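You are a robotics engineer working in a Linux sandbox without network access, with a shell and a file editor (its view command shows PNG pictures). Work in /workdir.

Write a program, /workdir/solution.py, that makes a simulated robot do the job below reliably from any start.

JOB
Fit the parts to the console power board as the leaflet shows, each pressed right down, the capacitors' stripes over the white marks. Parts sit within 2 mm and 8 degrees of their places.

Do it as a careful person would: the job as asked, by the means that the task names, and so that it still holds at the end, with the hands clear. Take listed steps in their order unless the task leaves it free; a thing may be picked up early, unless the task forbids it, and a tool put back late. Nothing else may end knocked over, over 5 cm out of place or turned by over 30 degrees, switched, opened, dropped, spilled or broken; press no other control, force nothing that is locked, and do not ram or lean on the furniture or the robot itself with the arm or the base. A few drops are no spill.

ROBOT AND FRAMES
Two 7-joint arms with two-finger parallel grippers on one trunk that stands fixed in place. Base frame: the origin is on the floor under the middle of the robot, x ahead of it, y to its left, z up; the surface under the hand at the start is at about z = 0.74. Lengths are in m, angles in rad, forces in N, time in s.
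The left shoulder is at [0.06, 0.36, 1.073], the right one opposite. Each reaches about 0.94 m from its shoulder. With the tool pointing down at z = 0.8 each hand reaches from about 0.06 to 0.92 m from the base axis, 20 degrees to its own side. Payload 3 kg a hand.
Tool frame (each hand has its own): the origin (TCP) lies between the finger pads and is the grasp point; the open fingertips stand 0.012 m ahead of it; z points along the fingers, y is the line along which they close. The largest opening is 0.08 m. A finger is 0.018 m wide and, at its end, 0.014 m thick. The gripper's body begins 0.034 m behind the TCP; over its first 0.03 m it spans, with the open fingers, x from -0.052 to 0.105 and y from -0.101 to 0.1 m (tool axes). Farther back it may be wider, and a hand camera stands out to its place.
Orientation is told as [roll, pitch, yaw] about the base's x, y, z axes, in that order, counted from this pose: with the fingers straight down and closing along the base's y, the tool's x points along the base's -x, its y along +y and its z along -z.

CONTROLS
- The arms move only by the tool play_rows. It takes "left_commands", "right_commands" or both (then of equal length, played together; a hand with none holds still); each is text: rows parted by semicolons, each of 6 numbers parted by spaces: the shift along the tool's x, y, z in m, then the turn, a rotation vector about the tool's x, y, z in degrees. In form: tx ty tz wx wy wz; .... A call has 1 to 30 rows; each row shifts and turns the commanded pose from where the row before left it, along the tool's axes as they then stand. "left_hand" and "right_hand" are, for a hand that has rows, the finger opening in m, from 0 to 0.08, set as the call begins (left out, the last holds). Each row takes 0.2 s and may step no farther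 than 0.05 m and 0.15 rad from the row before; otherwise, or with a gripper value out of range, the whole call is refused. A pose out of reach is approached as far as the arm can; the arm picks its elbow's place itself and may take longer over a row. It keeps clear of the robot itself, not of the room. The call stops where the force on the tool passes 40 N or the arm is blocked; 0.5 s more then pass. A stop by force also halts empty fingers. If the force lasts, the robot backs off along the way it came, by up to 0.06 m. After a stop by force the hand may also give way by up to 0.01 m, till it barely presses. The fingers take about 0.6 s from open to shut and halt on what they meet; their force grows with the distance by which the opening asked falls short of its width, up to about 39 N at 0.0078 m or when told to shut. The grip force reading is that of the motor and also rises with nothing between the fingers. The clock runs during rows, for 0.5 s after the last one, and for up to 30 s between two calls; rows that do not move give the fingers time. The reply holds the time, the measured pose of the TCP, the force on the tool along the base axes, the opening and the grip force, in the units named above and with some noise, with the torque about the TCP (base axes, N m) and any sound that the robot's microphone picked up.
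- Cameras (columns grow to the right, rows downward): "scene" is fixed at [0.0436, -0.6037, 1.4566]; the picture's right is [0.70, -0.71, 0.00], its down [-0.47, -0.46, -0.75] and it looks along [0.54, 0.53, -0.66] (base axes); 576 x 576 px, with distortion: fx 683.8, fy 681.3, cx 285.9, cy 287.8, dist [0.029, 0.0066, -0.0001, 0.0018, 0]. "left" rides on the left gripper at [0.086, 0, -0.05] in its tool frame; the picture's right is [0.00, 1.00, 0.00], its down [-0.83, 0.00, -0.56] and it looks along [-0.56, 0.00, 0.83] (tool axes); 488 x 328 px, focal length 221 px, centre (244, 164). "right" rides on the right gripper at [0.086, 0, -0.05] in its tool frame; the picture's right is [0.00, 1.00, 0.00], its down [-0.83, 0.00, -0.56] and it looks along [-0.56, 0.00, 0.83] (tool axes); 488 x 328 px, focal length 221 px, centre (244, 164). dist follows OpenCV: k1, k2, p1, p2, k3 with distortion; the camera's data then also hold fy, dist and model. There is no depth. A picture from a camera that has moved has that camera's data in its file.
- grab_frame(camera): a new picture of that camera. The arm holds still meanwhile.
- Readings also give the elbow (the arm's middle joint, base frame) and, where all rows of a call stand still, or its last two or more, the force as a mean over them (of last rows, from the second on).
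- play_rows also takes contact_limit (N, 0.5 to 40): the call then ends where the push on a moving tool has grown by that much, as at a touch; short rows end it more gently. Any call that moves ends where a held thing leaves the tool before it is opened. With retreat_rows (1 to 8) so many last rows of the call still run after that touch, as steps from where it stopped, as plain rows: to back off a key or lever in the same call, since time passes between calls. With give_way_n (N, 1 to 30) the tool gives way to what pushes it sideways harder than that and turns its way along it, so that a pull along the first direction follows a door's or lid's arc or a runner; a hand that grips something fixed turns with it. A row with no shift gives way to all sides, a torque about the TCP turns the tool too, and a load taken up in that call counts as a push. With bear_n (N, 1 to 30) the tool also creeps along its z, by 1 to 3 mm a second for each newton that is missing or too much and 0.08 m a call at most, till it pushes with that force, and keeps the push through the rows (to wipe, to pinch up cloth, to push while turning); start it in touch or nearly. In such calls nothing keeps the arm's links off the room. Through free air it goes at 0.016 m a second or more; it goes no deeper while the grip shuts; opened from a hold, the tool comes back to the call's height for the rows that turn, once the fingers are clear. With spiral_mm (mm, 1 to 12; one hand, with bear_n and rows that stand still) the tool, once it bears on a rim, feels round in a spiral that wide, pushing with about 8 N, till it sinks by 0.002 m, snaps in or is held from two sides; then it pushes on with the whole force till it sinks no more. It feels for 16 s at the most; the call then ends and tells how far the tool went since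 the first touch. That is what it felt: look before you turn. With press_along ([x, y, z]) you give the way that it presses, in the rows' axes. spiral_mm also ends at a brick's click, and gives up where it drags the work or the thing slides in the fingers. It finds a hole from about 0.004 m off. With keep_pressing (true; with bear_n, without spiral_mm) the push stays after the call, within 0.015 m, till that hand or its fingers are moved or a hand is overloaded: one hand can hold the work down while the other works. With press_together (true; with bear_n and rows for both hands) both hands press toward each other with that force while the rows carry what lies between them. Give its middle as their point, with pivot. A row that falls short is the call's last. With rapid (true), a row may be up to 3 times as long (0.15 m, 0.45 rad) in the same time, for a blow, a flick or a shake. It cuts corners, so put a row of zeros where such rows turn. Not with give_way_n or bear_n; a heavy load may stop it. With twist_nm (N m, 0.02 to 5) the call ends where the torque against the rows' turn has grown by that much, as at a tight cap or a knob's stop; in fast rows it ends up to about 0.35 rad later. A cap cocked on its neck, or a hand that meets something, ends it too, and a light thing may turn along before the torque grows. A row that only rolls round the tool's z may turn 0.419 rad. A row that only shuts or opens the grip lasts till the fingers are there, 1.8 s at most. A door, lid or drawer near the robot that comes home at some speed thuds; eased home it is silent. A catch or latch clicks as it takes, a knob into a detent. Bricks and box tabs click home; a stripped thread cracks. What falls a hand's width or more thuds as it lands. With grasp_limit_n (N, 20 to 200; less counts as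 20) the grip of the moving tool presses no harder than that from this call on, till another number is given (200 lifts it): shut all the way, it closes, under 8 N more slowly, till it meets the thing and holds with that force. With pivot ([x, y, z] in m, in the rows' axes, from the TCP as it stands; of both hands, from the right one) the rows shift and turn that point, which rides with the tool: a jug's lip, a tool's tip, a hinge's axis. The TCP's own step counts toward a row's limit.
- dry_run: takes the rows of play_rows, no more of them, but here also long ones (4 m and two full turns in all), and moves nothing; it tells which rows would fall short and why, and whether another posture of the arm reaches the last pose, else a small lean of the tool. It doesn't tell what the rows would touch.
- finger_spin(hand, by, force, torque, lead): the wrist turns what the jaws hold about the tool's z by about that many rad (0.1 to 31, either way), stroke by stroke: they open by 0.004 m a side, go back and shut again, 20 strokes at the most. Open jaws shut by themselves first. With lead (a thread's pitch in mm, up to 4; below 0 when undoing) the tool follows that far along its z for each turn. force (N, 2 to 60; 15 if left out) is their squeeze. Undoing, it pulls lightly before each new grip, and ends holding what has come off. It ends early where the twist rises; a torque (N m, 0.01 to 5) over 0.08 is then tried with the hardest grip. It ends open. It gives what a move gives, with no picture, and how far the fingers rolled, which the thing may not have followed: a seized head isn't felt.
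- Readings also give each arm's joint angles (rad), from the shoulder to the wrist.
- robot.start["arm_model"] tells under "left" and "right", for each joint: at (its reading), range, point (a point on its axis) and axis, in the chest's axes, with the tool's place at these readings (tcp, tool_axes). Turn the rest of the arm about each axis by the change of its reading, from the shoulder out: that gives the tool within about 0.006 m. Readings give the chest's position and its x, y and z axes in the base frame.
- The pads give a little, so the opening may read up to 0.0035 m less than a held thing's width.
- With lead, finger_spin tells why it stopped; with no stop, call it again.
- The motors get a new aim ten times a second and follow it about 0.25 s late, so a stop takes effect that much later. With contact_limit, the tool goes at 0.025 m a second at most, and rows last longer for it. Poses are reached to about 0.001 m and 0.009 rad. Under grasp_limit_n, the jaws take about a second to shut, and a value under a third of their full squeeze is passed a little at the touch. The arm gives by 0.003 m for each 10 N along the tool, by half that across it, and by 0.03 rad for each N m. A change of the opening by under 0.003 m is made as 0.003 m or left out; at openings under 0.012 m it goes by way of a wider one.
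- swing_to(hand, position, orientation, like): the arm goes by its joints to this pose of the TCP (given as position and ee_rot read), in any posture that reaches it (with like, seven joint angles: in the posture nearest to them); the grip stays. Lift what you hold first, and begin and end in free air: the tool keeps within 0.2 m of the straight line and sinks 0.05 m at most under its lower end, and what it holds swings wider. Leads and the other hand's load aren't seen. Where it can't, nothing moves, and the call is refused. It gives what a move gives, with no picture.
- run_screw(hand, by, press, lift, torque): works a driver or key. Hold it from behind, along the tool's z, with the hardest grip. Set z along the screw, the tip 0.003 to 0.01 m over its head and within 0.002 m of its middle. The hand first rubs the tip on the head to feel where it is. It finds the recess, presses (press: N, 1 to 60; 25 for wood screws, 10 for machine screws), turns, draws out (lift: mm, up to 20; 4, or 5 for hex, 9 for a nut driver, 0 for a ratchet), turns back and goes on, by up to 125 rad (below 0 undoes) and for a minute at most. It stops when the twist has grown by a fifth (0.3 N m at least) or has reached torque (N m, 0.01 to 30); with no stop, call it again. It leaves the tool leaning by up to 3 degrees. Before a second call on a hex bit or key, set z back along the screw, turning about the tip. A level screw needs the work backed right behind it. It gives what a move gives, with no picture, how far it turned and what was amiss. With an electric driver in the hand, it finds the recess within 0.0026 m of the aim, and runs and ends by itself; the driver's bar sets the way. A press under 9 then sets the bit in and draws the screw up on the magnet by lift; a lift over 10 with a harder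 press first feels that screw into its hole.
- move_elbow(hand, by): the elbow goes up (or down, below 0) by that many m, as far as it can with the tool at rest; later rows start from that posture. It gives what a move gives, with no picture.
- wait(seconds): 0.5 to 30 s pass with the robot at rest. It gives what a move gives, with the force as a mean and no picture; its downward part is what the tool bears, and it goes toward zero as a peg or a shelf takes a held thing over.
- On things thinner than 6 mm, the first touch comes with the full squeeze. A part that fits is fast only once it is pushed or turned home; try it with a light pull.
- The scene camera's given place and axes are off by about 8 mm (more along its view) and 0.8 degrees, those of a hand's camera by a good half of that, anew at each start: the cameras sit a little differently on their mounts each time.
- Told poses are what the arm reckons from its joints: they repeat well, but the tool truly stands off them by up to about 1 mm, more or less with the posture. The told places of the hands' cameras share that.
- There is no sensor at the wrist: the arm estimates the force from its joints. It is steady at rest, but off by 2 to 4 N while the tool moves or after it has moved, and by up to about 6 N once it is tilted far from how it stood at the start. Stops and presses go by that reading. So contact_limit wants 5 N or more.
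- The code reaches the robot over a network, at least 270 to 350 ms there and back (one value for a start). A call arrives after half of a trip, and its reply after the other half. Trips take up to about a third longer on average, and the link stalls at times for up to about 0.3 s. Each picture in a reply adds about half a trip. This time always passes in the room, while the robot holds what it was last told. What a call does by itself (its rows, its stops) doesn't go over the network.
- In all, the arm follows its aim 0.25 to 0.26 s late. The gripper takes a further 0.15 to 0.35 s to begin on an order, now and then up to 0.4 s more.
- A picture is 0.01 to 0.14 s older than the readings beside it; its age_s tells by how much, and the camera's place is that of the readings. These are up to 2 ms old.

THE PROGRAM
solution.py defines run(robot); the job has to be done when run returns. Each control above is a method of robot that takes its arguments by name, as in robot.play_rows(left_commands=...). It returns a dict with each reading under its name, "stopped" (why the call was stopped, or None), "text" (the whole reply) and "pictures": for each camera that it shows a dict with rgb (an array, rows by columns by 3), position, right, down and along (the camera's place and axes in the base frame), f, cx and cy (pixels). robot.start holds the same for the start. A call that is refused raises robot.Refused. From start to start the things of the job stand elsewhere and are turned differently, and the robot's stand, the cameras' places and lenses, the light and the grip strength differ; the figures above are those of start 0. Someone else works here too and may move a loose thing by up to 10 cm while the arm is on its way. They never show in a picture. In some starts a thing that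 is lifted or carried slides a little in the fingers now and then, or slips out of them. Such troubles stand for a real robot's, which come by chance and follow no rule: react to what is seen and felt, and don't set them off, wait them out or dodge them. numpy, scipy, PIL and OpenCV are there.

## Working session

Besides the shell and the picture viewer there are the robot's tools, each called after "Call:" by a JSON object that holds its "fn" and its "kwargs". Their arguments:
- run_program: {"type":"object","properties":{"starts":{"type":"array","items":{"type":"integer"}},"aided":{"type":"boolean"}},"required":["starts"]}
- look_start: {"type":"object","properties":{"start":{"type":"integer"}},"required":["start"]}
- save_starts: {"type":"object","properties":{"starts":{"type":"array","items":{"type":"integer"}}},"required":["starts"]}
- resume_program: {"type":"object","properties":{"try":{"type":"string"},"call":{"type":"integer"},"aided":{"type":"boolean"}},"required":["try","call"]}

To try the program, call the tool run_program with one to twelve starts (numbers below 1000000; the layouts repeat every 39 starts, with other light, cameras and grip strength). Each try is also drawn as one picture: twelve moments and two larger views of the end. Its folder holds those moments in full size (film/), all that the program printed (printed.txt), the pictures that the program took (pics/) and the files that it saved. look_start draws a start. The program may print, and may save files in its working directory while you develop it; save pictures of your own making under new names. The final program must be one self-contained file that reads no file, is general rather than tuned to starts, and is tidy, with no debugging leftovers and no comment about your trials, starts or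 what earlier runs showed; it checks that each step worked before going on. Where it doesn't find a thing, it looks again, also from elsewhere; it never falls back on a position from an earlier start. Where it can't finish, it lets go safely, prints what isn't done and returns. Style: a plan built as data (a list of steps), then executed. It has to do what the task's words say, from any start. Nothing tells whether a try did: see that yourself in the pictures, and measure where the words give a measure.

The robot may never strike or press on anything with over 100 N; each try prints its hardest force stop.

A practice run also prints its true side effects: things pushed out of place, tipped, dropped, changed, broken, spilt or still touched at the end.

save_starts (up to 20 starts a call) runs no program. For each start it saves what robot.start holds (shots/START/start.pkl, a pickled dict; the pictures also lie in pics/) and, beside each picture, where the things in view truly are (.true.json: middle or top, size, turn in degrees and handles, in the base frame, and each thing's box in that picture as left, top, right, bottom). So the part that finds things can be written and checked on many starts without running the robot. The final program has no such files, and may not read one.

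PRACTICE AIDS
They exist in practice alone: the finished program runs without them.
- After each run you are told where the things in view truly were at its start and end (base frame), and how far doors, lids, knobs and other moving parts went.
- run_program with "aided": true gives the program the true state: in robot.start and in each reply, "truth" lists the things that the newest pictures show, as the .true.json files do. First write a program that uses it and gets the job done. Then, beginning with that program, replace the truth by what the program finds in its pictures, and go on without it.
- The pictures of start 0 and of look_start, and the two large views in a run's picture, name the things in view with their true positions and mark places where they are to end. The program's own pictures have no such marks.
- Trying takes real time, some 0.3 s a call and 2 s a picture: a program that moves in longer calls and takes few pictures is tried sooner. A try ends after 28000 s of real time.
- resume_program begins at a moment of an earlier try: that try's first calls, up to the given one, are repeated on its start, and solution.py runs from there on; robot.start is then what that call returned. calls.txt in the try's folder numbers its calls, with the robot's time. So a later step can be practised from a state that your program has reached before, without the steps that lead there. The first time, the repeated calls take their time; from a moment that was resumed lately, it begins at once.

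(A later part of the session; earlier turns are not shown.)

```bash
cd /workdir; cat src/75_grasps.py src/80_work.py
```

```text
# ---------------------------------------------------------------------------- choosing grasps

TIP = 12 * MM
NARROWEST = 13 * MM                         # the gripper takes a detour to any opening below this
PICK_PLAYS = ((7 * MM, 0.0), (5 * MM, 0.15), (3 * MM, 0.5), (2 * MM, 1.2))    # room beside each finger, and its cost
SEAT_PLAYS = ((5 * MM, 0.0), (3.5 * MM, 0.15), (2.2 * MM, 0.5))
SET_DOWN_COST = 2.5
PUSHING_TIPS = ((0.0, (-14.4, 14.4)), (OPEN, (40, 54.4)), (OPEN, (-54.4, -40)))    # both shut, or either one
APPROACH = 45 * MM                          # the last, straight stretch of the way to a grasp


@dataclass(eq=False)
class Grasp:
    """A way to hold a part: the tool's pose in the part's frame."""
    pose: np.ndarray
    width: float
    hold: float                 # from 0 to 1, how much of the pads bears on the part
    cost: float = 0.0
    opening: float = OPEN       # before it is taken, or after it is let go


class Flat:
    """A pair of opposite sides of a part: a frame midway between them, whose y is the closing direction."""

    def __init__(self, extents, rotation, cost=0.0):
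        self.half = extents.reach(rotation.T)[0]
        self.frame = pose(extents.centres[0], rotation)
        self.width = round(2 * self.half[1], 4)
        self.cost = cost

    def grasps(self, directions, points):
        """Grasps with the fingers at these angles from straight down the part, and these grasp points (x, z)."""
        poses = np.array([pose((x, 0, z), turn(Y, angle) @ FINGERS_DOWN) for angle, (x, z) in zip(directions, points)])
        return [Grasp(self.frame @ T, self.width, hold, self.cost) for T, hold in zip(poses, self.hold(poses))]

    def hold(self, poses):
        """How well pads at these poses in this frame cover the sides, if they come down a little amiss."""
        steps = (np.arange(12) + 0.5) / 6 - 1
        points = np.array([(x, 0, z) for x in steps * self.half[0] for z in steps * self.half[2]])
        x, _, z = np.moveaxis((points - poses[:, None, :3, 3]) @ poses[:, :3, :3], -1, 0) / MM
        inside = np.clip(np.minimum(6.5 - np.abs(x), np.minimum(9.5 - z, z + 6)) / 2 + 0.5, 0, 1)
        area = 4 * self.half[0] * self.half[2] / MM ** 2
        return np.minimum(inside.mean(1) * area / min(110, 0.42 * area), 1)


def side_flat(kind, angle):
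    rotation = turn(Z, angle)
    if kind.round:
        return Flat(solid(1, kind.size[0] / 2, (1, kind.size[2])).at(pose(rotation=rotation)), rotation)
    extents = solid(*kind.flats[round(angle / 90 + 1) % 2])
    return Flat(extents, rotation, 0.4 * (extents.reach(rotation.T)[0, 0] < 4 * MM))


def side_flats(kind):
    return [side_flat(kind, angle) for angle in range(0, 360, 15 if kind.round else 90)]


@cache
def top_grasps(name):
    """Grasps from the top of a part, upright or leaning a little."""
    grasps = []
    for flat in side_flats(KINDS[name]):
        for lean in (0, 20, -20):
            back = turn(Y, lean)[[0, 2], 2]
            points = [(0, flat.half[2] - cover * MM + 3 * MM) + 9 * MM * back for cover in np.arange(4.5, 19.1, 1.5)]
            for grasp in flat.grasps([lean] * len(points), points):
                grasp.cost += 2.5 * (1 - grasp.hold) + 3 * (grasp.hold < 0.35) + 0.05 * abs(lean) + 4 * grasp.pose[2, 3]
                grasps += [grasp] if grasp.hold > 0.15 else []
    return grasps


def table_grasps(part, shallow=False):
    """Grasps that come down on a part as it lies; `shallow` ones take it with the very tips of the fingers."""
    kind, down = KINDS[part.name], -part.pose[2, :3]
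    flats = side_flats(kind)
    if kind.round and abs(down[2]) < 0.9:
        rolls = (0, 6, -6, 12, -12) if shallow else (0, 10, -10)
        flats = [side_flat(kind, np.degrees(np.arctan2(down[1], down[0])) + roll + half) for roll in rolls for half in (0, 180)]
    grasps = []
    for flat in flats:
        x, y, z = down @ flat.frame[:3, :3]
        if abs(y) > 0.5:
            continue
        plumb = np.degrees(np.arctan2(-x, -z))
        square = 90 * round(plumb / 90)
        across, along = (flat.half[[0, 2]] if square % 180 == 0 else flat.half[[2, 0]])
        sideways, back = turn(Y, square)[[0, 2]][:, [0, 2]].T
        beyond = across + (1 if shallow else 4) * MM
        offsets = np.arange(-beyond, beyond + 0.1 * MM, 1.5 * MM) if square % 180 else np.arange(-2, 3) * 3 * MM
        if kind.round and square % 180 == 0:
            offsets = [0.0]
        if along < 2 * MM:
            depths = np.array([4.5, 3.5, 2.5, 1.5, 0.5, -0.5, -1.5] if shallow else [8, 6, 4.5, 3]) * MM
        else:
            depths = np.array([7, 6, 5, 4, 3, 2] if shallow else [17, 14, 12, 10.5, 9, 7.5, 6, 4.5, 3.5]) * MM
            depths = depths[depths < max(2 * along, 9 * MM)] - along
        for lean in (0, 12, -12, 24, -24, 36, -36):
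            if abs(square + lean - plumb) > 40:
                continue
            shaft = 9 * MM * turn(Y, square + lean)[[0, 2], 2]
            choices = list(itertools.product(offsets, depths))
            points = [offset * sideways + (3 * MM - depth) * back + shaft for offset, depth in choices]
            for grasp, (offset, depth) in zip(flat.grasps([square + lean] * len(points), points), choices):
                grasp.cost += (1.2 * (1 - grasp.hold) + 0.012 * abs(lean) + 0.008 * abs(square + lean - plumb) + 2 * abs(y)
                               + (0 if square % 180 else 60 * abs(offset)))
                grasp.cost += shallow * (2 + 300 * (depths[0] - depth) + 150 * max(0.0, abs(offset) - across + 6 * MM))
                grasps += [grasp] if shallow or grasp.hold > 0.22 else []
    return grasps


def with_room(grasps, part_pose, obstacles, plays, margin=1.4 * MM):
    """Those grasps for which the hand has room at a pose of the part, each with the opening that there is room for."""
    kept = []
    for width in {grasp.width for grasp in grasps}:
        group = [grasp for grasp in grasps if grasp.width == width]
        poses = part_pose @ np.array([grasp.pose for grasp in group])
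        body = gaps(HAND_BODY, poses, obstacles, 10 * MM)
        left = np.flatnonzero(body > margin + 2.6 * MM)
        for play, cost in plays:
            opening = max(width + 2 * play, NARROWEST)
            fingers = finger_solids(opening, width, max(0.5 * play - 1.5 * MM, 0.0))
            free = gaps(fingers, poses[left], obstacles, 2 * MM) > margin
            kept += [replace(group[i], cost=group[i].cost + cost + 80 * (10 * MM - body[i]), opening=opening) for i in left[free]]
            left = left[~free]
    return sorted(kept, key=lambda grasp: grasp.cost)


def within_reach(arm, grasps, part_pose):
    """The grasps that an arm can reach, and leave upward, with the strain added to their cost."""
    strains, kept = {}, []
    for grasp in grasps:
        T = part_pose @ grasp.pose
        key = tuple(np.round(T[:3, :3], 2).ravel())
        if key not in strains:
            strains[key] = max(arm.strain_at(shifted(T, lift * Z)) for lift in (-5 * MM, 0.06)) + 0.5 * arm.bad_luck(T)
        kept += [replace(grasp, cost=grasp.cost + 1.5 * strains[key])] if np.isfinite(strains[key]) else []
    return sorted(kept, key=lambda grasp: grasp.cost)


def seats(bench, place):
    """The poses in which a part is right on its footprint."""
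    halves = (0, 180) if KINDS[PLACES[place][0]].either_way else (0,)
    return [bench.seat(place) @ pose(rotation=turn(Z, half)) for half in halves]


def seatings(bench, arm, place, grasps, margin=1.4 * MM):
    """The ways in which an arm can set a part on its footprint with these grasps: (grasp, seat), best first."""
    upright = [grasp for grasp in grasps if grasp.pose[2, 2] < -0.87 + 30 * (1.4 * MM - margin)]
    obstacles = bench.obstacles(*bench.candidates(PLACES[place][0]))
    ways = [(grasp, seat) for seat in seats(bench, place)
            for grasp in within_reach(arm, with_room(upright, seat, obstacles, SEAT_PLAYS, margin), seat)]
    return sorted(ways, key=lambda way: way[0].cost)


def best_pair(giving, taking, margin):
    """The cheapest grasps of two hands on one part that leave each other room: (cost, giving, taking)."""
    best = (np.inf, None, None)
    giving = [grasp for grasp in giving if grasp.pose[2, 2] > -0.5 and abs(grasp.pose[2, 1]) < 0.5]
    for width in {grasp.width for grasp in giving}:
        group = [grasp for grasp in giving if grasp.width == width]
        poses, costs = np.array([grasp.pose for grasp in group]), np.array([grasp.cost for grasp in group])
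        fingers = finger_solids(max(width + 7 * MM, NARROWEST), width)
        for second in taking:
            left = np.flatnonzero(costs + second.cost < best[0])
            opening = max(second.width + 8 * MM, NARROWEST)
            other = finger_solids(opening, second.width).at(second.pose)
            left = left[gaps(fingers[[0, 3]], poses[left], other[[0, 3]], 2 * margin) > margin][:60]
            other += HAND_BODY.at(second.pose)
            left = left[gaps(fingers, poses[left], other, 2 * margin) > margin]
            left = left[gaps(HAND_BODY, poses[left], other, 3 * margin) > 2 * margin]
            if len(left):
                best = (costs[left[0]] + second.cost, group[left[0]], replace(second, opening=opening))
    return best


def push_headings(part):
    """The headings in which a part may be shoved, each with its cost: a can goes best along its axis."""
    x, y, _ = [axis for axis in part.pose[:3, :3].T if abs(axis[2]) < 0.75][-1]
    rolls = KINDS[part.name].round and abs(part.pose[2, 2]) < 0.75
    costs = (0, 3, 4, 3) if rolls else (0, 1, 0, 1)
    return sorted(((np.degrees(np.arctan2(y, x)) + 45 * i, costs[i % 4]) for i in range(8)), key=lambda way: way[1])


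def pushers(part, heading, opening, sides):
    """Tool poses that put a fingertip, which spans these sides, just behind a part; and their costs."""
    direction, across = turn(Z, heading)[:, :2].T
    body = part_solids(part.name).at(part.pose)
    (floor, top), rear = body.extent(Z), body.extent(direction)[0]
    heights = [height for height in floor + np.array([2, 7, 11.5, 13]) * MM if height < top - 2.5 * MM]
    poses, costs = [], []
    for quarter, lean, roll in itertools.product(range(0, 360, 90), (0, -15, -30, 15, 30), (0, 15, -15)):
        rotation = turn(across, lean) @ turn(direction, roll) @ pointing(heading + quarter)
        tip = solid(8.8, sides, (8, 12)).at(pose(rotation=rotation))
        for height, aside in itertools.product(heights, np.array([0, 3.5, -3.5, 6.5, -6.5]) * MM):
            poses.append(pose(direction * (rear - 4 * MM - tip.extent(direction)[1]) + Z * (height - tip.extent(Z)[0])
                              + across * (across @ (part.middle - tip.centres[0]) + aside), rotation))
            costs.append(0.02 * abs(lean) + 0.03 * abs(roll) + 150 * abs(aside) + 60 * (height - floor) + 4 * opening)
    free = gaps(HAND_BODY + finger_solids(opening), poses, body, 3 * MM) > 1.5 * MM
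    return np.array(poses)[free], np.array(costs)[free]


class Planner:
    """Chooses the hand and the grasp with which to take a part for one footprint."""

    def __init__(self, bench, arms, place, detour):
        self.bench, self.arms, self.place = bench, arms, place
        self.name = PLACES[place][0]
        self.detour = detour                # the cost of laying the part down and taking it anew
        self.finals = {arm.hand: [grasp for grasp, _ in seatings(bench, arm, place, top_grasps(self.name))] for arm in arms}

    def choose(self, part):
        """The cheapest way to begin: (cost, arm, grasp); the cost is infinite if the part cannot be taken."""
        obstacles = self.bench.obstacles(part)
        best = self.best_of(with_room(table_grasps(part), part.pose, obstacles, PICK_PLAYS), part)
        if best[0] > self.detour + 2:
            tight = with_room(table_grasps(part, True), part.pose, obstacles, PICK_PLAYS, 0.0)
            best = min(best, self.best_of(tight, part), key=lambda option: option[0])
        return best

    def best_of(self, roomy, part):
        options = [(np.inf, None, None)]
        for arm in self.arms:
            grasps = within_reach(arm, roomy, part.pose)
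            if not grasps:
                continue
            options.append((self.detour + grasps[0].cost, arm, grasps[0]))
            keen = [replace(grasp, cost=grasp.cost + 1.3 * (1 - grasp.hold) + 2.5 * np.hypot(*grasp.pose[:2, 2]))
                    for grasp in grasps]
            for direct, _ in seatings(self.bench, arm, self.place, keen)[:1]:
                options.append((direct.cost, arm, next(grasp for grasp in grasps if grasp.pose is direct.pose)))
            cost, giving, _ = best_pair(grasps, self.finals[OTHER[arm.hand]], 2.6 * MM)
            options.append((cost, arm, giving))
        return min(options, key=lambda option: option[0])

    def push(self, part):
        """The best way to shove a part to where it can be taken: (cost, arm, tool pose, opening, shift)."""
        obstacles, body = self.bench.obstacles(part), part_solids(part.name)
        floor, raised = body.at(part.pose).extent(Z)[0], shifted(part.pose, 2 * MM * Z)
        tightest = min(0.0, gaps(body, raised, obstacles)[0]) - 1 * MM
        best = (np.inf, None, None, None, None)
        for heading, penalty in push_headings(part):
            ways = {opening_and_sides: pushers(part, heading, *opening_and_sides) for opening_and_sides in PUSHING_TIPS}
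            for step in range(23):
                shift = step * 5 * MM * turn(Z, heading) @ X
                if (penalty + 0.1 * step > best[0] or gaps(body, shifted(raised, shift), obstacles)[0] < tightest
                        or (step and not self.bench.is_safe(part.middle + shift, floor))):
                    break
                for key, (poses, costs) in ways.items():
                    free = gaps(HAND_BODY + finger_solids(key[0]), pose(shift) @ poses, obstacles, 3 * MM) > 2 * MM
                    ways[key] = poses[free], costs[free]
                left = [(cost, T, key[0]) for key, way in ways.items() for T, cost in zip(*way)]
                if step % 3 == 1 and step > 1:
                    for (cost, T, opening), arm in itertools.product(sorted(left, key=lambda way: way[0]), self.arms):
                        if (strain := arm.strain_at(T) + arm.strain_at(shifted(T, shift))) < 1.5:
                            cost += penalty + 0.1 * step + strain + self.cost(part, shifted(part.pose, shift))
                            best = min(best, (cost, arm, T, opening, shift), key=lambda option: option[0])
                            break
        return best

    def cost(self, part, T):
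        """What it would cost to take a part if it lay at another pose."""
        home, part.pose = part.pose, T
        cost = self.choose(part)[0]
        part.pose = home
        return cost


def handling_spots(bench, name):
    """Points of the mat over which to handle a part, with their costs; what can roll is safest among the pads."""
    rolls = name == "disc varistor" or KINDS[name].round
    spots = [((0.0, -0.06), 1.0 if rolls else 0.0)]
    spots += [((u, v), cost) for u in (-0.185, 0.185) for v, cost in ((0.04, 0.25 - 0.25 * rolls), (-0.02, 0.3))]
    points = [(apply(bench.tray, (*spot, 0)), cost) for spot, cost in spots]
    return sorted(((point, cost + abs(point[1])) for point, cost in points), key=lambda item: item[1])


def meeting_pose(bench, giver, giving, taker, taking):
    """A pose of a part in the air at which two arms can hold it with these grasps, or None."""
    inward, outward = giving.pose[:3, 2], taking.pose[:3, 2]
    across, down = outward - inward, outward + inward
    ups = [-down] if np.linalg.norm(down) > 0.7 else [turn(across / np.linalg.norm(across), angle) @ taking.pose[:3, 0]
                                                      for angle in range(0, 360, 45)]
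    tilts = sorted(itertools.product((0, 20, -20), (0, -25, 15), (0, 25, -25)), key=lambda tilt: np.abs(tilt).sum())
    heights = np.array([0.07, 0.085, 0.10, 0.12, 0.15, 0.18])
    stops = [(arm, grasp.pose @ pose(-back * Z)) for arm, grasp in ((giver, giving), (taker, taking)) for back in (0, APPROACH)]
    hands = (HAND_BODY + finger_solids(taking.opening)).at([stop for _, stop in stops])
    obstacles, best = bench.obstacles(), (np.inf, None)
    for (spot, risk), (roll, pitch, swing), up in itertools.product(handling_spots(bench, giver.load.name), tilts, ups):
        penalty = risk + 0.004 * (abs(roll) + abs(pitch) + abs(swing))
        if penalty >= best[0]:
            continue
        rotation = turn(Z, swing) @ turn(Y, pitch) @ turn(X, roll) @ frame(giver.side * Y, Z) @ frame(across, up).T
        poses = [pose(spot + height * Z - rotation @ taking.pose[:3, 3], rotation) for height in heights]
        wrists = heights - heights[0] - spot[2] + min(apply(poses[0] @ stop, -0.21 * Z)[2] for _, stop in stops)
        costs = penalty + 7 * (heights - heights[0]) + 3 * np.maximum(0.0, 0.23 - wrists)
        costs[(wrists < 0.17) | (gaps(hands, poses, obstacles) < 15 * MM)] = np.inf
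        cost, T = costs.min(), poses[np.argmin(costs)]
        for arm, stop in stops:
            cost += 0.5 * arm.strain_at(T @ stop) + 0.2 * arm.bad_luck(T @ stop) if cost < best[0] else np.inf
        best = min(best, (cost, T), key=lambda option: option[0])
    return best[1]


def resting_pitches(load):
    """Pitches of the tool at which a held part would rest on the table: on its side, or on pins that stand wide."""
    axis = load.pose[:3, 2]
    sides = [sign * np.cross(Y, axis) for sign in (1, -1)]
    sides += [-axis] if np.ptp(KINDS[load.name].pins, axis=0).min() > 12 else []
    return sorted((np.degrees(np.arctan2(-x, z)) for x, _, z in sides if z > -0.2), key=abs)

# ----------------------------------------------------------------------- travelling and looking

# Views of the board for calibrating a camera: pitch and yaw of the tool, and distance.
CALIBRATION_VIEWS = ((0, 0, 0.21), (12, 70, 0.17), (5, 0, 0.14), (12, -70, 0.17), (25, 0, 0.19))
# Views that cover the table: camera place beside the tray's middle, pitch of the tool.
SURVEY_VIEWS = {
    "left": ((0.0, 0.0, 12), (-0.17, 0.0, 12), (-0.34, 0.02, 12), (-0.34, -0.13, 25), (-0.17, -0.13, 25)),
    "right": ((0.0, -0.13, 25), (0.17, -0.13, 25), (0.34, -0.13, 25), (0.34, 0.02, 12), (0.17, 0.0, 12)),
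}
TABLE_REGION = ((0.0, 0.04), (0.456, 0.22))
FINGER_BIAS = np.array([0.9, 0.0, -0.1]) * MM


class Worker:
    """Moves the hands about the bench without touching anything, and keeps track of what is on it."""

    def __init__(self, robot):
        self.rig = Rig(robot)
        self.arms = list(self.rig.arms.values())
        self.bench = None
        self.errand = None          # the arm that travelled last, and its goal

    def route(self, arm, goal, opening=None):
        """A path to a pose that keeps clear of everything, or None."""
        start, body, other = arm.aim, arm.solids(), self.rig.other(arm)
        if opening is not None:
            body += finger_solids(max(opening, arm.opening), min(opening, arm.opening))
        groups = [other.solids().at(other.tool)] + ([self.bench.obstacles()] if self.bench else [])
        rooms = [np.clip(gaps(body, [start, goal], group).min() - 1 * MM, -5 * MM, 20 * MM) for group in groups]
        detours = [()]
        if self.bench:
            table, front = self.bench.tray[2, 3], self.bench.tray[0, 3] - 0.03
            for height in (table + 0.10, table + 0.17):
                up, down = (shifted(T, max(0.0, height - T[2, 3]) * Z) for T in (start, goal))
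                back, forth = (shifted(T, min(0.0, front - T[0, 3]) * X) for T in (up, down))
                detours += [(down,), (up,), (up, down), (up, forth, down), (up, back, down), (up, back, forth, down)]
            out, lead = (T @ pose(-0.07 * Z) for T in (start, goal))
            hub = pose((max(0.5, front), 0.2 * arm.side, table + 0.22), pointing())
            detours += [(out,), (lead,), (out, lead), (hub,), (hub, lead), (out, hub), (out, hub, lead), (up, hub, down)]
        tried = set()
        for share, corners in itertools.product((1.0, 0.4), detours):
            path, joints, last = [], arm.joints, start
            for corner in (*corners, goal):
                if distance(last, corner) < 1e-6 and angle_between(last, corner) < 0.01:
                    continue
                plain = [(0, yaw_change(last, corner), joints)] if share < 1 else []
                for _, yaw, joints in arm.ways_round(joints, last, corner) or plain:
                    fine = sweep(last, corner, yaw, 0.012, 6)
                    if all(gaps(body, fine, group).min() >= min(room, share * room) for group, room in zip(groups, rooms)):
                        path += [*sweep(last, corner, yaw), corner]
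                        last = corner
                        break
                else:
                    break
            else:
                path = path[:-1] or [goal]
                outline = np.round(path, 3).tobytes()
                if outline not in tried and self.rig.can_follow(arm, path):
                    return path
                tried.add(outline)
        return None

    def go(self, arm, goal, opening=None):
        """Travel to a pose in free air; the other hand, if empty, first gets out of the way."""
        other = self.rig.other(arm)
        if not other.load and (other.side * (other.tool[1, 3] - goal[1, 3]) < 0.36 or other.side * other.tool[1, 3] < 0.2):
            self.park(other)
        if abs(arm.joints[2]) > (1.5 if arm.load else 1.1):
            self.park(arm)
        self.travel(arm, goal, opening)

    def park(self, arm):
        if distance(arm.tool, arm.park) > 0.02:
            self.travel(arm, arm.park, None if arm.load else OPEN)
        self.rig.unwind(arm)

    def travel(self, arm, goal, opening=None):
        self.errand = arm, goal
        path = self.route(arm, goal, opening)
        if path is None:
            raise Trouble(f"no clear way for the {arm.hand} hand")
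        self.rig.move(arm, path, opening)

    def recover(self):
        """Get both hands up into free air."""
        for arm in self.arms:
            if self.bench and gaps(arm.solids(), arm.tool, self.bench.obstacles())[0] < 10 * MM:
                with suppress(Trouble):
                    self.rig.play(arm, straight(arm.aim, shifted(arm.aim, 0.05 * Z), 0.01))

    def look_from(self, arm, goal):
        """A picture from a pose, or None if the hand cannot get there."""
        if np.isinf(arm.strain_at(goal)):
            return None
        if self.bench and gaps(arm.solids() + finger_solids(OPEN), goal, self.bench.obstacles())[0] < 12 * MM:
            return None
        load = arm.load
        try:
            self.go(arm, goal, None if load else OPEN)
        except Trouble as trouble:
            trace("  no view:", trouble)  # DBG
            if arm.load is not load:
                raise
            self.recover()
            return None
        return self.rig.look(arm)

    def look_around(self, arm, point, yaw, distances, count=2):
        """Pictures of a point from different sides, as near to either side of this yaw as there is room."""
        views, yaws = [], []
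        first = 1 if nearest_turn(yaw_and_lean(arm.aim)[0], yaw) > yaw else -1
        offsets = (55, -55, 30, -30, 90, -90, 0, 130, -130, 180)
        viewers = [arm] if arm.load else [arm, self.rig.other(arm)]
        for viewer, away, offset in itertools.product(viewers, distances, offsets):
            angle = yaw + first * offset
            if len(views) < count and all(abs(nearest_turn(angle - taken, 0)) > 50 for taken in yaws):
                view = self.look_from(viewer, viewpoint(point, away, pointing(angle)))
                if view:
                    views.append(self.bench.backdrop(view))
                    yaws.append(angle)
        return views

    def survey(self, arm, yaw=0):
        """Pictures of this arm's half of the table."""
        views = [self.look_from(arm, viewpoint(apply(self.bench.tray, (u, v, 0.25)), 0, pointing(yaw, pitch)))
                 for u, v, pitch in SURVEY_VIEWS[arm.hand]]
        return [view for view in views if view]

    def find_board(self):
        """Search for the board, from one place after another."""
        for x, y in ((0.42, 0.0), (0.36, -0.2), (0.36, 0.2), (0.46, 0.0)):
            arm = self.rig.arms["left" if y >= 0 else "right"]
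            view = self.look_from(arm, pose((x, y, 1.0), pointing()))
            if view:
                board, score = search_board(view, 0.765)
                if score > 0.35 and (sighting := sight_board(view, board)):
                    position, x_axis = sighting[2][:3, 3], sighting[2][:3, 0]
                    return pose((*position[:2], board[2, 3]), frame(Z, x_axis))
        raise Trouble("the board is nowhere to be seen")

    def get_bearings(self):
        """Find the board, calibrate the cameras on it and map the table."""
        for arm in self.arms:
            self.rig.move(arm, straight(arm.aim, shifted(arm.aim, (min(0.0, 0.45 - arm.aim[0, 3]), 0, 0.02))))
        self.bench = Bench(self.find_board())
        board = self.bench.board
        close, wide = [], []
        for arm in self.arms:
            close += [self.look_from(arm, viewpoint(apply(board, (0, -0.01, 0)), away, pointing(yaw, pitch)))
                      for pitch, yaw, away in CALIBRATION_VIEWS]
            wide += self.survey(arm)
        self.take_stock([view for view in close if view], wide)

    def take_stock(self, close, wide):
        board = self.bench.board
        sightings = [(view, *sighting[:2]) for view in close + wide[::3] if (sighting := sight_board(view, board))]
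        for arm in self.arms:
            if sum(view.hand == arm.hand for view, _, _ in sightings) < 2:
                raise Trouble(f"the {arm.hand} camera did not make out the board")
            arm.card = mat_colour([view for view in close + wide if view.hand == arm.hand])
            _state["cards"][arm.hand] = arm.card  # DBG
        for view in close + wide:
            view.colours = balanced(view.rgb, self.rig.arms[view.hand].card, True)
        fingers, told = {}, {arm.hand: arm.eye for arm in self.arms}
        for _ in range(2):
            board, eyes, offsets = calibrate(sightings, board, told, fingers)
            fingers = fingers or {hand: grasp_point([view for view in close if view.hand == hand], eyes[hand]) for hand in HANDS}
        for arm in self.arms:
            arm.eye, arm.offset = eyes[arm.hand], offsets[arm.hand]
            arm.tool = arm.aim = shifted(arm.tool, arm.offset)
        for view in close + wide:
            view.tool = shifted(view.tool, offsets[view.hand])
            view.camera = view.tool @ eyes[view.hand]
            view.hidden = finger_nearness(view, view.tool, view.opening)
        trace("board", board[:3, 3] * 1e3, np.degrees(to_vector(board)[3:]), len(sightings), [(to_vector(inverse(told[h]) @ eyes[h]) * 1e3, offsets[h] * 1e3) for h in HANDS])  # DBG
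        self.bench = Bench(pose(board[:3, 3], frame(Z, board[:3, 0])))
        self.bench.locate_tray(wide)
        self.bench.locate_leaflet(wide)
        trace("tray", to_vector(inverse(board) @ self.bench.tray) * 1e3, "leaflet", to_vector(inverse(board) @ self.bench.leaflet) * 1e3)  # DBG
        self.bench.discover([self.bench.backdrop(view) for view in close + wide], *TABLE_REGION)


def grasp_point(views, eye):
    """Where a hand's fingers show its grasp point to be, in the frame of its camera."""
    seen = []
    for view in views:
        bare = replace(view, camera=eye, hidden=np.zeros_like(view.hidden))
        T, _ = fit_shape(finger_shape(view.opening), np.eye(4), [bare], (3, 3, 3, 0.01, 0.01, 0.01), stages=(2, 2, 1, 1, 0, 0))
        seen.append(apply(inverse(eye) @ T, -FINGER_BIAS))
    return np.median(seen, 0)
```

```bash
cd /workdir; cat src/85_fitter.py src/99_run.py
```

```text
# ------------------------------------------------------------------------- handling the parts

TOUCH = 7.0                 # N, the least push that the arms tell from their own noise
PRESS = 25.0                # N, to push a part home
GIVE = 0.15 * MM            # by which an arm yields to each newton across its tool
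HOVER = 36 * MM             # of a part's underside over the board, before it goes down
SHADE = 0.45                # how much darker than usual a part may show under a hand
MOST_MOVES = 16             # for one footprint
MOST_MISSES = 4             # with one hold on a part


def in_hand(arm, view):
    """A view in the frame of the tool that holds a part, with that hand's fingers hiding what they cover."""
    hidden = view.hidden if view.hand == arm.hand else np.maximum(view.hidden, finger_nearness(view, arm.tool, arm.opening))
    return replace(view, camera=inverse(arm.tool) @ view.camera, hidden=hidden, ground=None, dim=SHADE)


def grip_freedom(load):
    """How a part may sit between two flat pads: options for fitting it in the tool frame."""
    spin = 15 if KINDS[load.name].round else 0.5
    return {"axes": frame(load.pose[:3, 2], np.cross(Y, load.pose[:3, 2])), "spread": (4, 2, 4, 0.5, 3, spin)}


def refitted_in_hand(load, views, tilts):
    """A held part as the views show it, which may have swung between the pads by about one of these angles."""
    def swung(angle):
        return replace(load, pose=pose(rotation=turn(Y, angle)) @ load.pose)

    options = [fitted_part(swung(angle), views, **grip_freedom(swung(angle))) for angle in tilts]
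    return max(options, key=lambda part: part.gain - 0.5 * angle_between(part.pose, load.pose))


def held_grasp(arm):
    return Grasp(inverse(arm.load.pose), round(arm.span + 0.8 * MM, 4), 1.0)


class Fitter(Worker):
    """Takes the parts from the table, turns them over between the hands and presses them into the board."""

    def __init__(self, robot):
        super().__init__(robot)
        self.detours = 0            # how often a part was laid down again on the way to the present footprint
        self.surveys = 0

    def fit(self, place):
        """Work towards one footprint, move by move, until its part is home."""
        self.detours = 0
        for arm in self.arms:
            arm.mishaps = []
        for _ in range(MOST_MOVES):
            try:
                self.advance(Planner(self.bench, self.arms, place, SET_DOWN_COST * (1 + self.detours)))
            except Trouble as trouble:
                trace("TROUBLE", trouble)  # DBG
                self.errand[0].mishaps.append(self.errand[1])
                for arm in self.arms:
                    arm.misses += 1
                self.recover()
            if place in self.bench.fitted:
                return
        raise Trouble(f"the {PLACES[place][0]} did not go into {place}")

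    def advance(self, planner):
        """Make the move that the state of the hands calls for."""
        arm = next((arm for arm in self.arms if arm.load), None)
        if arm is None:
            parts = self.bench.candidates(planner.name)
            if self.rig.missing:
                return self.search_round()
            return self.fetch(planner, parts) if parts else self.search_table(planner.name)
        if arm.load.name == planner.name and arm.misses < MOST_MISSES:
            if seatings(self.bench, arm, planner.place, [held_grasp(arm)], 0.3 * MM):
                return self.insert(arm, planner.place)
            taker = self.rig.other(arm)
            cost, giving, taking = best_pair([held_grasp(arm)], planner.finals[taker.hand], 1.8 * MM)
            meeting = meeting_pose(self.bench, arm, giving, taker, taking) if cost < planner.detour + 1.5 else None
            if meeting is not None:
                return self.hand_over(arm, meeting, taking, planner.finals[taker.hand])
        return self.set_down(arm, planner)

    def nearest_arm(self, point):
        return self.rig.arms["left" if point[1] > 0 else "right"]

    def search_round(self):
        """Look for a part round the point at which it went missing."""
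        bench, (name, point), self.rig.missing = self.bench, self.rig.missing, None
        point, known = np.r_[point[:2], bench.tray[2, 3]], len(bench.candidates(name))
        trace("search round", name, point * 1e3)  # DBG
        views = self.look_around(self.nearest_arm(point), point, 0, (0.22, 0.28), 3)
        keep("search", views, bench=bench, name=name, point=point)  # DBG
        centre = apply(inverse(bench.tray), point)[:2]
        bench.discover(views, centre, (0.16, 0.16))
        if len(bench.candidates(name)) <= known:
            bench.comb(name, views, centre, (0.085, 0.085))

    def search_table(self, name):
        """Map the whole table anew, each time from other sides, and comb it for a part that does not show."""
        bench, self.surveys = self.bench, self.surveys + 1
        trace("search table", name)  # DBG
        views = [view for arm in self.arms for view in self.survey(arm, (0, 40, -40)[self.surveys % 3])]
        bench.locate_leaflet(views)
        bench.locate_tray(views)
        views = [bench.backdrop(view) for view in views]
        views += self.look_around(self.nearest_arm(bench.board[:3, 3]), bench.board[:3, 3], 90 * (self.surveys % 2), (0.22, 0.28))
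        keep("survey", views, bench=bench, name=name)  # DBG
        bench.loose = []
        bench.discover(views, *TABLE_REGION)
        for region in ((apply(inverse(bench.tray), bench.board[:3, 3])[:2], BOARD_HALF + 15 * MM), TABLE_REGION):
            if not bench.candidates(name):
                bench.comb(name, views, *region)

    def fetch(self, planner, parts):
        """Have a close look at the handiest of these parts, then pick it up or make room for that."""
        (_, arm, grasp), part = min(((planner.choose(part), part) for part in parts), key=lambda option: option[0][0])
        point = part.middle
        yaw = yaw_and_lean(part.pose @ grasp.pose)[0] if grasp else 0
        views = self.look_around(arm or self.nearest_arm(point), point, yaw, (0.135, 0.18, 0.24))
        keep("review", views, before=part, bench=self.bench)  # DBG
        known = len(self.bench.candidates(planner.name))
        part = self.bench.review(views, part)
        if part is None:
            if len(self.bench.candidates(planner.name)) < known:
                self.rig.missing = planner.name, point
            raise Trouble("the part is not where it was")
        cost, arm, grasp = planner.choose(part)
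        trace("fetch", planner.place, round(cost, 1), arm and arm.hand, grasp and (grasp.pose[:3, 3] * 1e3, grasp.pose[:3, 2], round(grasp.hold, 2), grasp.opening))  # DBG
        if cost > planner.detour + 3.5:
            effort, *way = planner.push(part)
            trace("  push would cost", round(effort, 1))  # DBG
            if effort < cost:
                return self.push(part, *way)
        if grasp is None:
            raise Trouble(f"the {part.name} cannot be got at")
        return self.pick(arm, part, grasp)

    def pick(self, arm, part, grasp):
        rig, bench = self.rig, self.bench
        self.go(arm, part.pose @ grasp.pose @ pose(-APPROACH * Z), grasp.opening)
        view = replace(bench.backdrop(rig.look(arm)), dim=SHADE)
        if not part.planted and bench.best_views([view], part.middle):
            fresh = fitted_part(part, [view], spread=(3, 3, 0.3, 0.5, 0.5, 5), stages=(2, 1, 1, 0, 0))
            keep("hover", [view], before=part, after=fresh)  # DBG
            trace("  hover", (fresh.middle - part.middle) * 1e3, round(angle_between(fresh.pose, part.pose), 1), round(fresh.gain), round(fresh.share, 2))  # DBG
            if fresh.share > 0.4 * part.share and np.linalg.norm(fresh.middle - part.middle) < 4 * MM:
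                part.pose = fresh.pose
            elif not arm.bad_luck(arm.tool):
                raise Trouble("the part has moved")
        try:
            self.close_in(arm, part.pose @ grasp.pose)
            slack = arm.force
            self.take_hold(arm, part, grasp)
            if part.planted:
                self.draw_out(arm, slack)
        except Trouble:
            self.let_go(arm, grasp.opening)
            raise
        bench.loose.remove(part)
        rig.slide(arm, shifted(arm.aim, 0.055 * Z))

    def draw_out(self, arm, slack):
        """Ease a part's pins out of a pad: yield to any side load since the force was `slack`, then feel for a drag."""
        load = np.clip((arm.force - slack) * (1, 1, 0), -20, 20)
        self.rig.play(arm, [shifted(arm.aim, GIVE * load), shifted(arm.aim, GIVE * load + 5 * MM * Z)])
        trace("  draw out", load, arm.force - slack)  # DBG
        if arm.force[2] - slack[2] < -10:
            raise Trouble("the part is stuck in its pad")

    def close_in(self, arm, goal):
        """Bring open fingers round a part, feeling for anything in their way."""
        self.rig.slide(arm, goal @ pose(-24 * MM * Z))
        self.rig.settle(arm, goal @ pose(-24 * MM * Z))
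        reply = self.rig.play(arm, straight(arm.aim, goal, 0.005), contact_limit=TOUCH)
        trace("  close in", to_vector(inverse(goal) @ arm.tool)[:3] * 1e3)  # DBG
        if not reply["stopped"]:
            self.rig.settle(arm, goal)
        if distance(arm.tool, goal) > 2.5 * MM:
            raise Trouble("the fingers met something on their way")

    def take_hold(self, arm, part, grasp):
        """Shut the fingers and make sure that the part is between them."""
        self.rig.grip(arm, 0.0)
        trace("  grip", round(arm.opening * 1e3, 1), "of", grasp.width * 1e3)  # DBG
        if not 0.6 * grasp.width - 1 * MM < arm.opening < grasp.width + 3 * MM:
            raise Trouble("the fingers did not meet the part")
        x, _, z = (inverse(arm.tool) @ part.pose @ grasp.pose)[:3, 3]
        arm.load = replace(part, pose=pose((x, 0, z)) @ inverse(grasp.pose), planted=False)
        arm.span, arm.misses = arm.opening, 0

    def let_go(self, arm, opening):
        """Open the fingers this far and draw them back."""
        arm.load = None
        self.rig.grip(arm, opening)
        self.rig.slide(arm, arm.aim @ pose(-APPROACH * Z))

    def measure(self, arm, before, views):
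        """Bring what was known of a held part up to date from views in its holder's frame."""
        part = refitted_in_hand(before, views, (0, 20, -20))
        arm.load = best_way_round(part, views, **grip_freedom(part))
        part = arm.load  # DBG
        trace("  measure", to_vector(part.pose @ inverse(before.pose))[3:] * 57.3, (part.middle - before.middle) * 1e3, round(part.gain), round(part.share, 2))  # DBG
        keep("measure", views, before=before, after=part, tool=arm.tool, opening=arm.opening, hand=arm.hand)  # DBG

    def hand_over(self, giver, meeting, taking, choices):
        """Pass a part to the other hand, which takes it from its top."""
        rig, taker = self.rig, self.rig.other(giver)
        trace("meet", apply(inverse(self.bench.tray), (meeting @ taking.pose)[:3, 3]) * 1e3)  # DBG
        self.go(giver, meeting @ inverse(giver.load.pose))
        ready = meeting @ taking.pose @ pose(-APPROACH * Z)
        asides = [ready @ pose((0, side * 0.045, -0.01)) for side in (1, -1)]
        room = gaps(HAND_BODY + finger_solids(OPEN), asides, giver.solids().at(giver.tool) + self.bench.obstacles(), 0.06)
        views = []
        for stop in (asides[np.argmax(room)], ready):
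            self.travel(taker, stop, taking.opening)
            views.append(in_hand(giver, rig.look(taker, False)))
        self.measure(giver, giver.load, views)
        part_pose = giver.tool @ giver.load.pose
        choices = [grasp for grasp in choices if angle_between(part_pose @ grasp.pose, taker.aim) < 50]
        _, _, taking = best_pair([held_grasp(giver)], within_reach(taker, choices, part_pose), 1.2 * MM)
        if taking is None:
            raise Trouble("the part sits otherwise in the fingers than was planned")
        goal = part_pose @ taking.pose
        trace("hand over", taking.pose[:3, 3] * 1e3, taking.pose[:3, 1], round(taking.hold, 2))  # DBG
        self.travel(taker, goal @ pose(-APPROACH * Z), taking.opening)
        try:
            self.close_in(taker, goal)
            self.take_hold(taker, replace(giver.load, pose=part_pose), taking)
        except Trouble:
            self.let_go(taker, taking.opening)
            raise
        self.let_go(giver, max(giver.span + 8 * MM, NARROWEST))

    def inspect(self, arm):
        """Show a held part to the other hand's camera from two sides, and from more while it is in doubt."""
        viewer, side, before = self.rig.other(arm), arm.side, arm.load
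        height = KINDS[before.name].size[2] * MM
        rotation, sight = turn(X, 52 * side) @ pointing(-75 * side), turn(X, 40 * side) @ -Z
        turns = [turn(X, -50 * side) @ pointing(yaw * side) for yaw in (-40, 40, 140, 95, -90)]
        for spot, _ in handling_spots(self.bench, before.name):
            point = spot + 0.12 * Z
            post = pose(point - (0.105 + 0.7 * height) * sight - rotation @ CAMERA_PLACE, rotation)
            stances = [pose(point - R @ apply(before.pose, 0.3 * height * Z), R) for R in turns]
            stances = [T for T in stances if arm.strain_at(T) < 0.8 and gaps(arm.solids(), T, self.bench.obstacles())[0] > 8 * MM]
            if len(stances) > 2 and viewer.strain_at(post) < 0.8 and gaps(viewer.solids(), post, self.bench.obstacles())[0] > 8 * MM:
                break
        else:
            raise Trouble("there is no room to look at the part")
        trace("inspect", apply(inverse(self.bench.tray), point) * 1e3, len(stances))  # DBG
        self.go(arm, stances[0])
        self.travel(viewer, post, OPEN)
        views = [in_hand(arm, self.rig.look(viewer, False))]
        for stance in stances[1:]:
            if (path := self.route(arm, stance)) is not None:
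                self.rig.move(arm, path)
                views.append(in_hand(arm, self.rig.look(viewer, False)))
                self.measure(arm, before, views)
                if min(arm.load.end_lead, arm.load.spin_lead) >= SURE and arm.load.credible:
                    return

    def has_slid(self, arm, view):
        """Whether the holder's own picture shows the part elsewhere in the fingers than it is thought to be."""
        own, load = in_hand(arm, view), arm.load
        part = refitted_in_hand(load, [own], (0,))
        before, after = (own.project(apply(T, KINDS[load.name].shape.corners))[0] for T in (load.pose, part.pose))
        shift = np.linalg.norm(np.mean(after - before, 0))
        keep("slide", [own], before=load, after=part, tool=arm.tool)  # DBG
        trace("  slide", round(shift, 1), (part.middle - load.middle) * 1e3, to_vector(part.pose @ inverse(load.pose))[3:] * 57.3, round(part.share, 2))  # DBG
        return shift > 5.5 or angle_between(part.pose, load.pose) > 7 or not part.credible

    def insert(self, arm, place):
        """Set the held part on its footprint and press it home."""
        rig, bench = self.rig, self.bench
        checked = arm.misses > 0 or arm.load.spin_lead < SURE
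        if checked:
            self.inspect(arm)
        ways = seatings(bench, arm, place, [held_grasp(arm)], 0.3 * MM)
        if not ways:
            raise Trouble("the part sits otherwise in the fingers than was planned")
        grasp, seat = ways[0]
        seat, hover = inverse(bench.board) @ seat, shifted(seat @ grasp.pose, HOVER * Z)
        self.go(arm, hover)
        view = rig.look(arm, False)
        if self.has_slid(arm, view) and not checked:
            raise Trouble("the part has slid in the fingers")
        if not self.track_board(arm, view):
            self.find_board_again(arm)
            self.go(arm, shifted(bench.board @ seat @ grasp.pose, HOVER * Z))
        if not self.press_home(arm, bench.board @ seat @ grasp.pose):
            rig.slide(arm, shifted(arm.aim, HOVER * Z))
            raise Trouble("the pins did not find their holes")
        bench.fitted.append(place)
        self.let_go(arm, grasp.opening)
        view = rig.look(arm)
        self.track_board(arm, view)
        keep("seated", [view], before=Part(PLACES[place][0], bench.board @ seat), bench=bench)  # DBG
        trace("FITTED", place)  # DBG

    def press_home(self, arm, goal):
        """Lower the held part until the tool is at its goal, feeling for the holes; tell whether it snapped in."""
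        rig = self.rig
        rig.slide(arm, shifted(goal, 26 * MM * Z))
        rig.settle(arm, shifted(goal, 26 * MM * Z))
        if not rig.play(arm, straight(arm.aim, shifted(goal, 9 * MM * Z), 0.005), contact_limit=TOUCH)["stopped"]:
            rig.settle(arm, shifted(goal, 8.5 * MM * Z))
        trace("  above", (arm.tool[:3, 3] - goal[:3, 3]) * 1e3)  # DBG
        if arm.tool[2, 3] - goal[2, 3] > 14 * MM:
            return False
        reply = rig.play(arm, [arm.aim] * 3, bear_n=PRESS, spiral_mm=4, press_along=list(-arm.aim[2, :3]))
        trace("  pressed", (arm.tool[:3, 3] - goal[:3, 3]) * 1e3, arm.force)  # DBG
        if "snap" not in reply["text"] and arm.tool[2, 3] - goal[2, 3] < 5 * MM:
            reply = rig.play(arm, [arm.aim] * 15, bear_n=PRESS + 5, press_along=list(-arm.aim[2, :3]))
            trace("  pressed again", (arm.tool[:3, 3] - goal[:3, 3]) * 1e3, arm.force)  # DBG
        return "snap" in reply["text"]

    def track_board(self, arm, view):
        """Follow the board in a view that the held part may partly block; False if it is not where it was."""
        view = self.bench.backdrop(view)
        if arm.load:
            local = inverse(view.camera) @ arm.tool @ arm.load.pose
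            held = draw(KINDS[arm.load.name].shape, local, view.lens, (0, 0, *view.hidden.shape[::-1]))[1]
            view.hidden = np.maximum(view.hidden, held)
        keep("footprint", [view], bench=self.bench)  # DBG
        return self.bench.track_board(view)

    def find_board_again(self, arm):
        """Look at the board from higher up, and follow it if it has been moved."""
        bench, before = self.bench, self.bench.board
        views = [self.look_from(arm, viewpoint(before[:3, 3], 0.22, pointing(yaw, 10))) for yaw in (30, -30)]
        views = [view for view in views if view]
        if views:
            bench.locate_board(views)
            trace("board again", to_vector(inverse(before) @ bench.board) * 1e3)  # DBG
            keep("board", views, bench=bench, old=before)  # DBG
            if distance(before, bench.board) < 3 * MM and angle_between(before, bench.board) < 1.5:
                bench.board = before

    def set_down(self, arm, planner):
        """Lay the held part on a free patch of the mat, turned so that it is easy to take again."""
        bench, load = self.bench, arm.load
        body, obstacles, middle = part_solids(load.name), bench.obstacles(), KINDS[load.name].middle
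        spots = [(u, v) for v in (-0.1, -0.075, -0.03, 0.02) for u in np.arange(-0.29, 0.3, 0.029)]
        spots = [apply(bench.tray, (*spot, 0)) for spot in sorted(spots, key=lambda spot: -spot[1] + 0.3 * abs(spot[0]))]
        spots = [spot for spot in spots if gaps(solid(34, 34, (1, 60), round=True), pose(spot), obstacles)[0] > 0]
        options = []
        for spot, pitch, yaw in itertools.product(spots[:10:2], resting_pitches(load), (0, 90, -90, 45, -45, 180)):
            lying = pose(rotation=pointing(yaw, pitch)) @ load.pose
            for limit in (50, 40, 30, 20):
                held = pose(rotation=pointing(yaw, np.clip(pitch, -limit, limit)))
                goal, rest = (shifted(T, spot - (*apply(posed, middle)[:2], body.at(posed).extent(Z)[0]))
                              for T, posed in ((held, held @ load.pose), (lying, lying)))
                hand = HAND_BODY + finger_solids(min(arm.span + 16 * MM, OPEN), arm.span)
                if gaps(hand, shifted(goal, 2 * MM * Z), obstacles)[0] > 0 and gaps(HAND_BODY, goal, obstacles)[0] > 5 * MM:
                    cost = 0.05 * max(0.0, abs(pitch) - limit) + arm.strain_at(goal) + 2 * arm.bad_luck(goal)
                    options += [(cost, goal, Part(load.name, rest, share=1.0))] if np.isfinite(cost) else []
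                    break
        if not options:
            raise Trouble("there is no free place to lay the part")
        options = sorted(options, key=lambda option: option[0])[:8]
        if planner and load.name == planner.name:
            options.sort(key=lambda option: option[0] + planner.choose(option[2])[0])
        cost, goal, part = options[0]
        trace("set down", round(cost, 1), apply(inverse(bench.tray), part.middle) * 1e3, yaw_and_lean(goal))  # DBG
        self.go(arm, shifted(goal, 0.04 * Z))
        self.rig.slide(arm, shifted(goal, 0.012 * Z))
        self.rig.play(arm, straight(arm.aim, goal, 0.004) + [goal], contact_limit=TOUCH)
        bench.loose.append(part)
        self.detours += 1
        self.let_go(arm, min(arm.span + 16 * MM, OPEN))

    def push(self, part, arm, start, opening, shift):
        """Shove a part that the fingers cannot get round to a freer place."""
        trace("push", arm.hand, shift * 1e3, yaw_and_lean(start), opening)  # DBG
        self.go(arm, start @ pose(-APPROACH * Z), opening)
        try:
            self.close_in(arm, start)
            goal = shifted(start, shift * (1 + 4 * MM / np.linalg.norm(shift)))
            self.rig.play(arm, straight(arm.aim, goal, 0.004), contact_limit=TOUCH + 3)
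            part.pose = shifted(part.pose, shift + arm.tool[:3, 3] - goal[:3, 3])
            self.rig.slide(arm, between(arm.aim, start, 0.1))
        finally:
            self.rig.slide(arm, arm.aim @ pose(-APPROACH * Z))

    def stand_clear(self):
        """Lay down whatever a hand still holds, and take both hands away."""
        for arm in self.arms:
            for _ in range(3):
                with suppress(Trouble):
                    if arm.load:
                        self.set_down(arm, None)
                self.recover()
        for arm in sorted(self.arms, key=lambda arm: -arm.tool[2, 3]):
            self.park(arm)


# ----------------------------------------------------------------------------------- the plan

PLAN = [
    ("fit", "J2"), ("fit", "J1"),
    ("fit", "C1"), ("fit", "RV1"),
    ("fit", "D1"),
    ("fit", "L1"),
    ("fit", "T1"),
    ("fit", "C5"), ("fit", "C4"), ("fit", "C6"),
    ("fit", "Q1"),
    ("fit", "C2"), ("fit", "C3"),
    ("stand_clear",),
]


def run(robot):
    fitter = Fitter(robot)
    try:
        fitter.get_bearings()
    except Trouble as trouble:
        print(f"Nothing is fitted: {trouble}.")
        return
    for skill, *arguments in PLAN:
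        try:
            getattr(fitter, skill)(*arguments)
        except Trouble as trouble:
            print(f"Not done: {trouble}.")
            trace("GAVE UP", trouble)  # DBG
```

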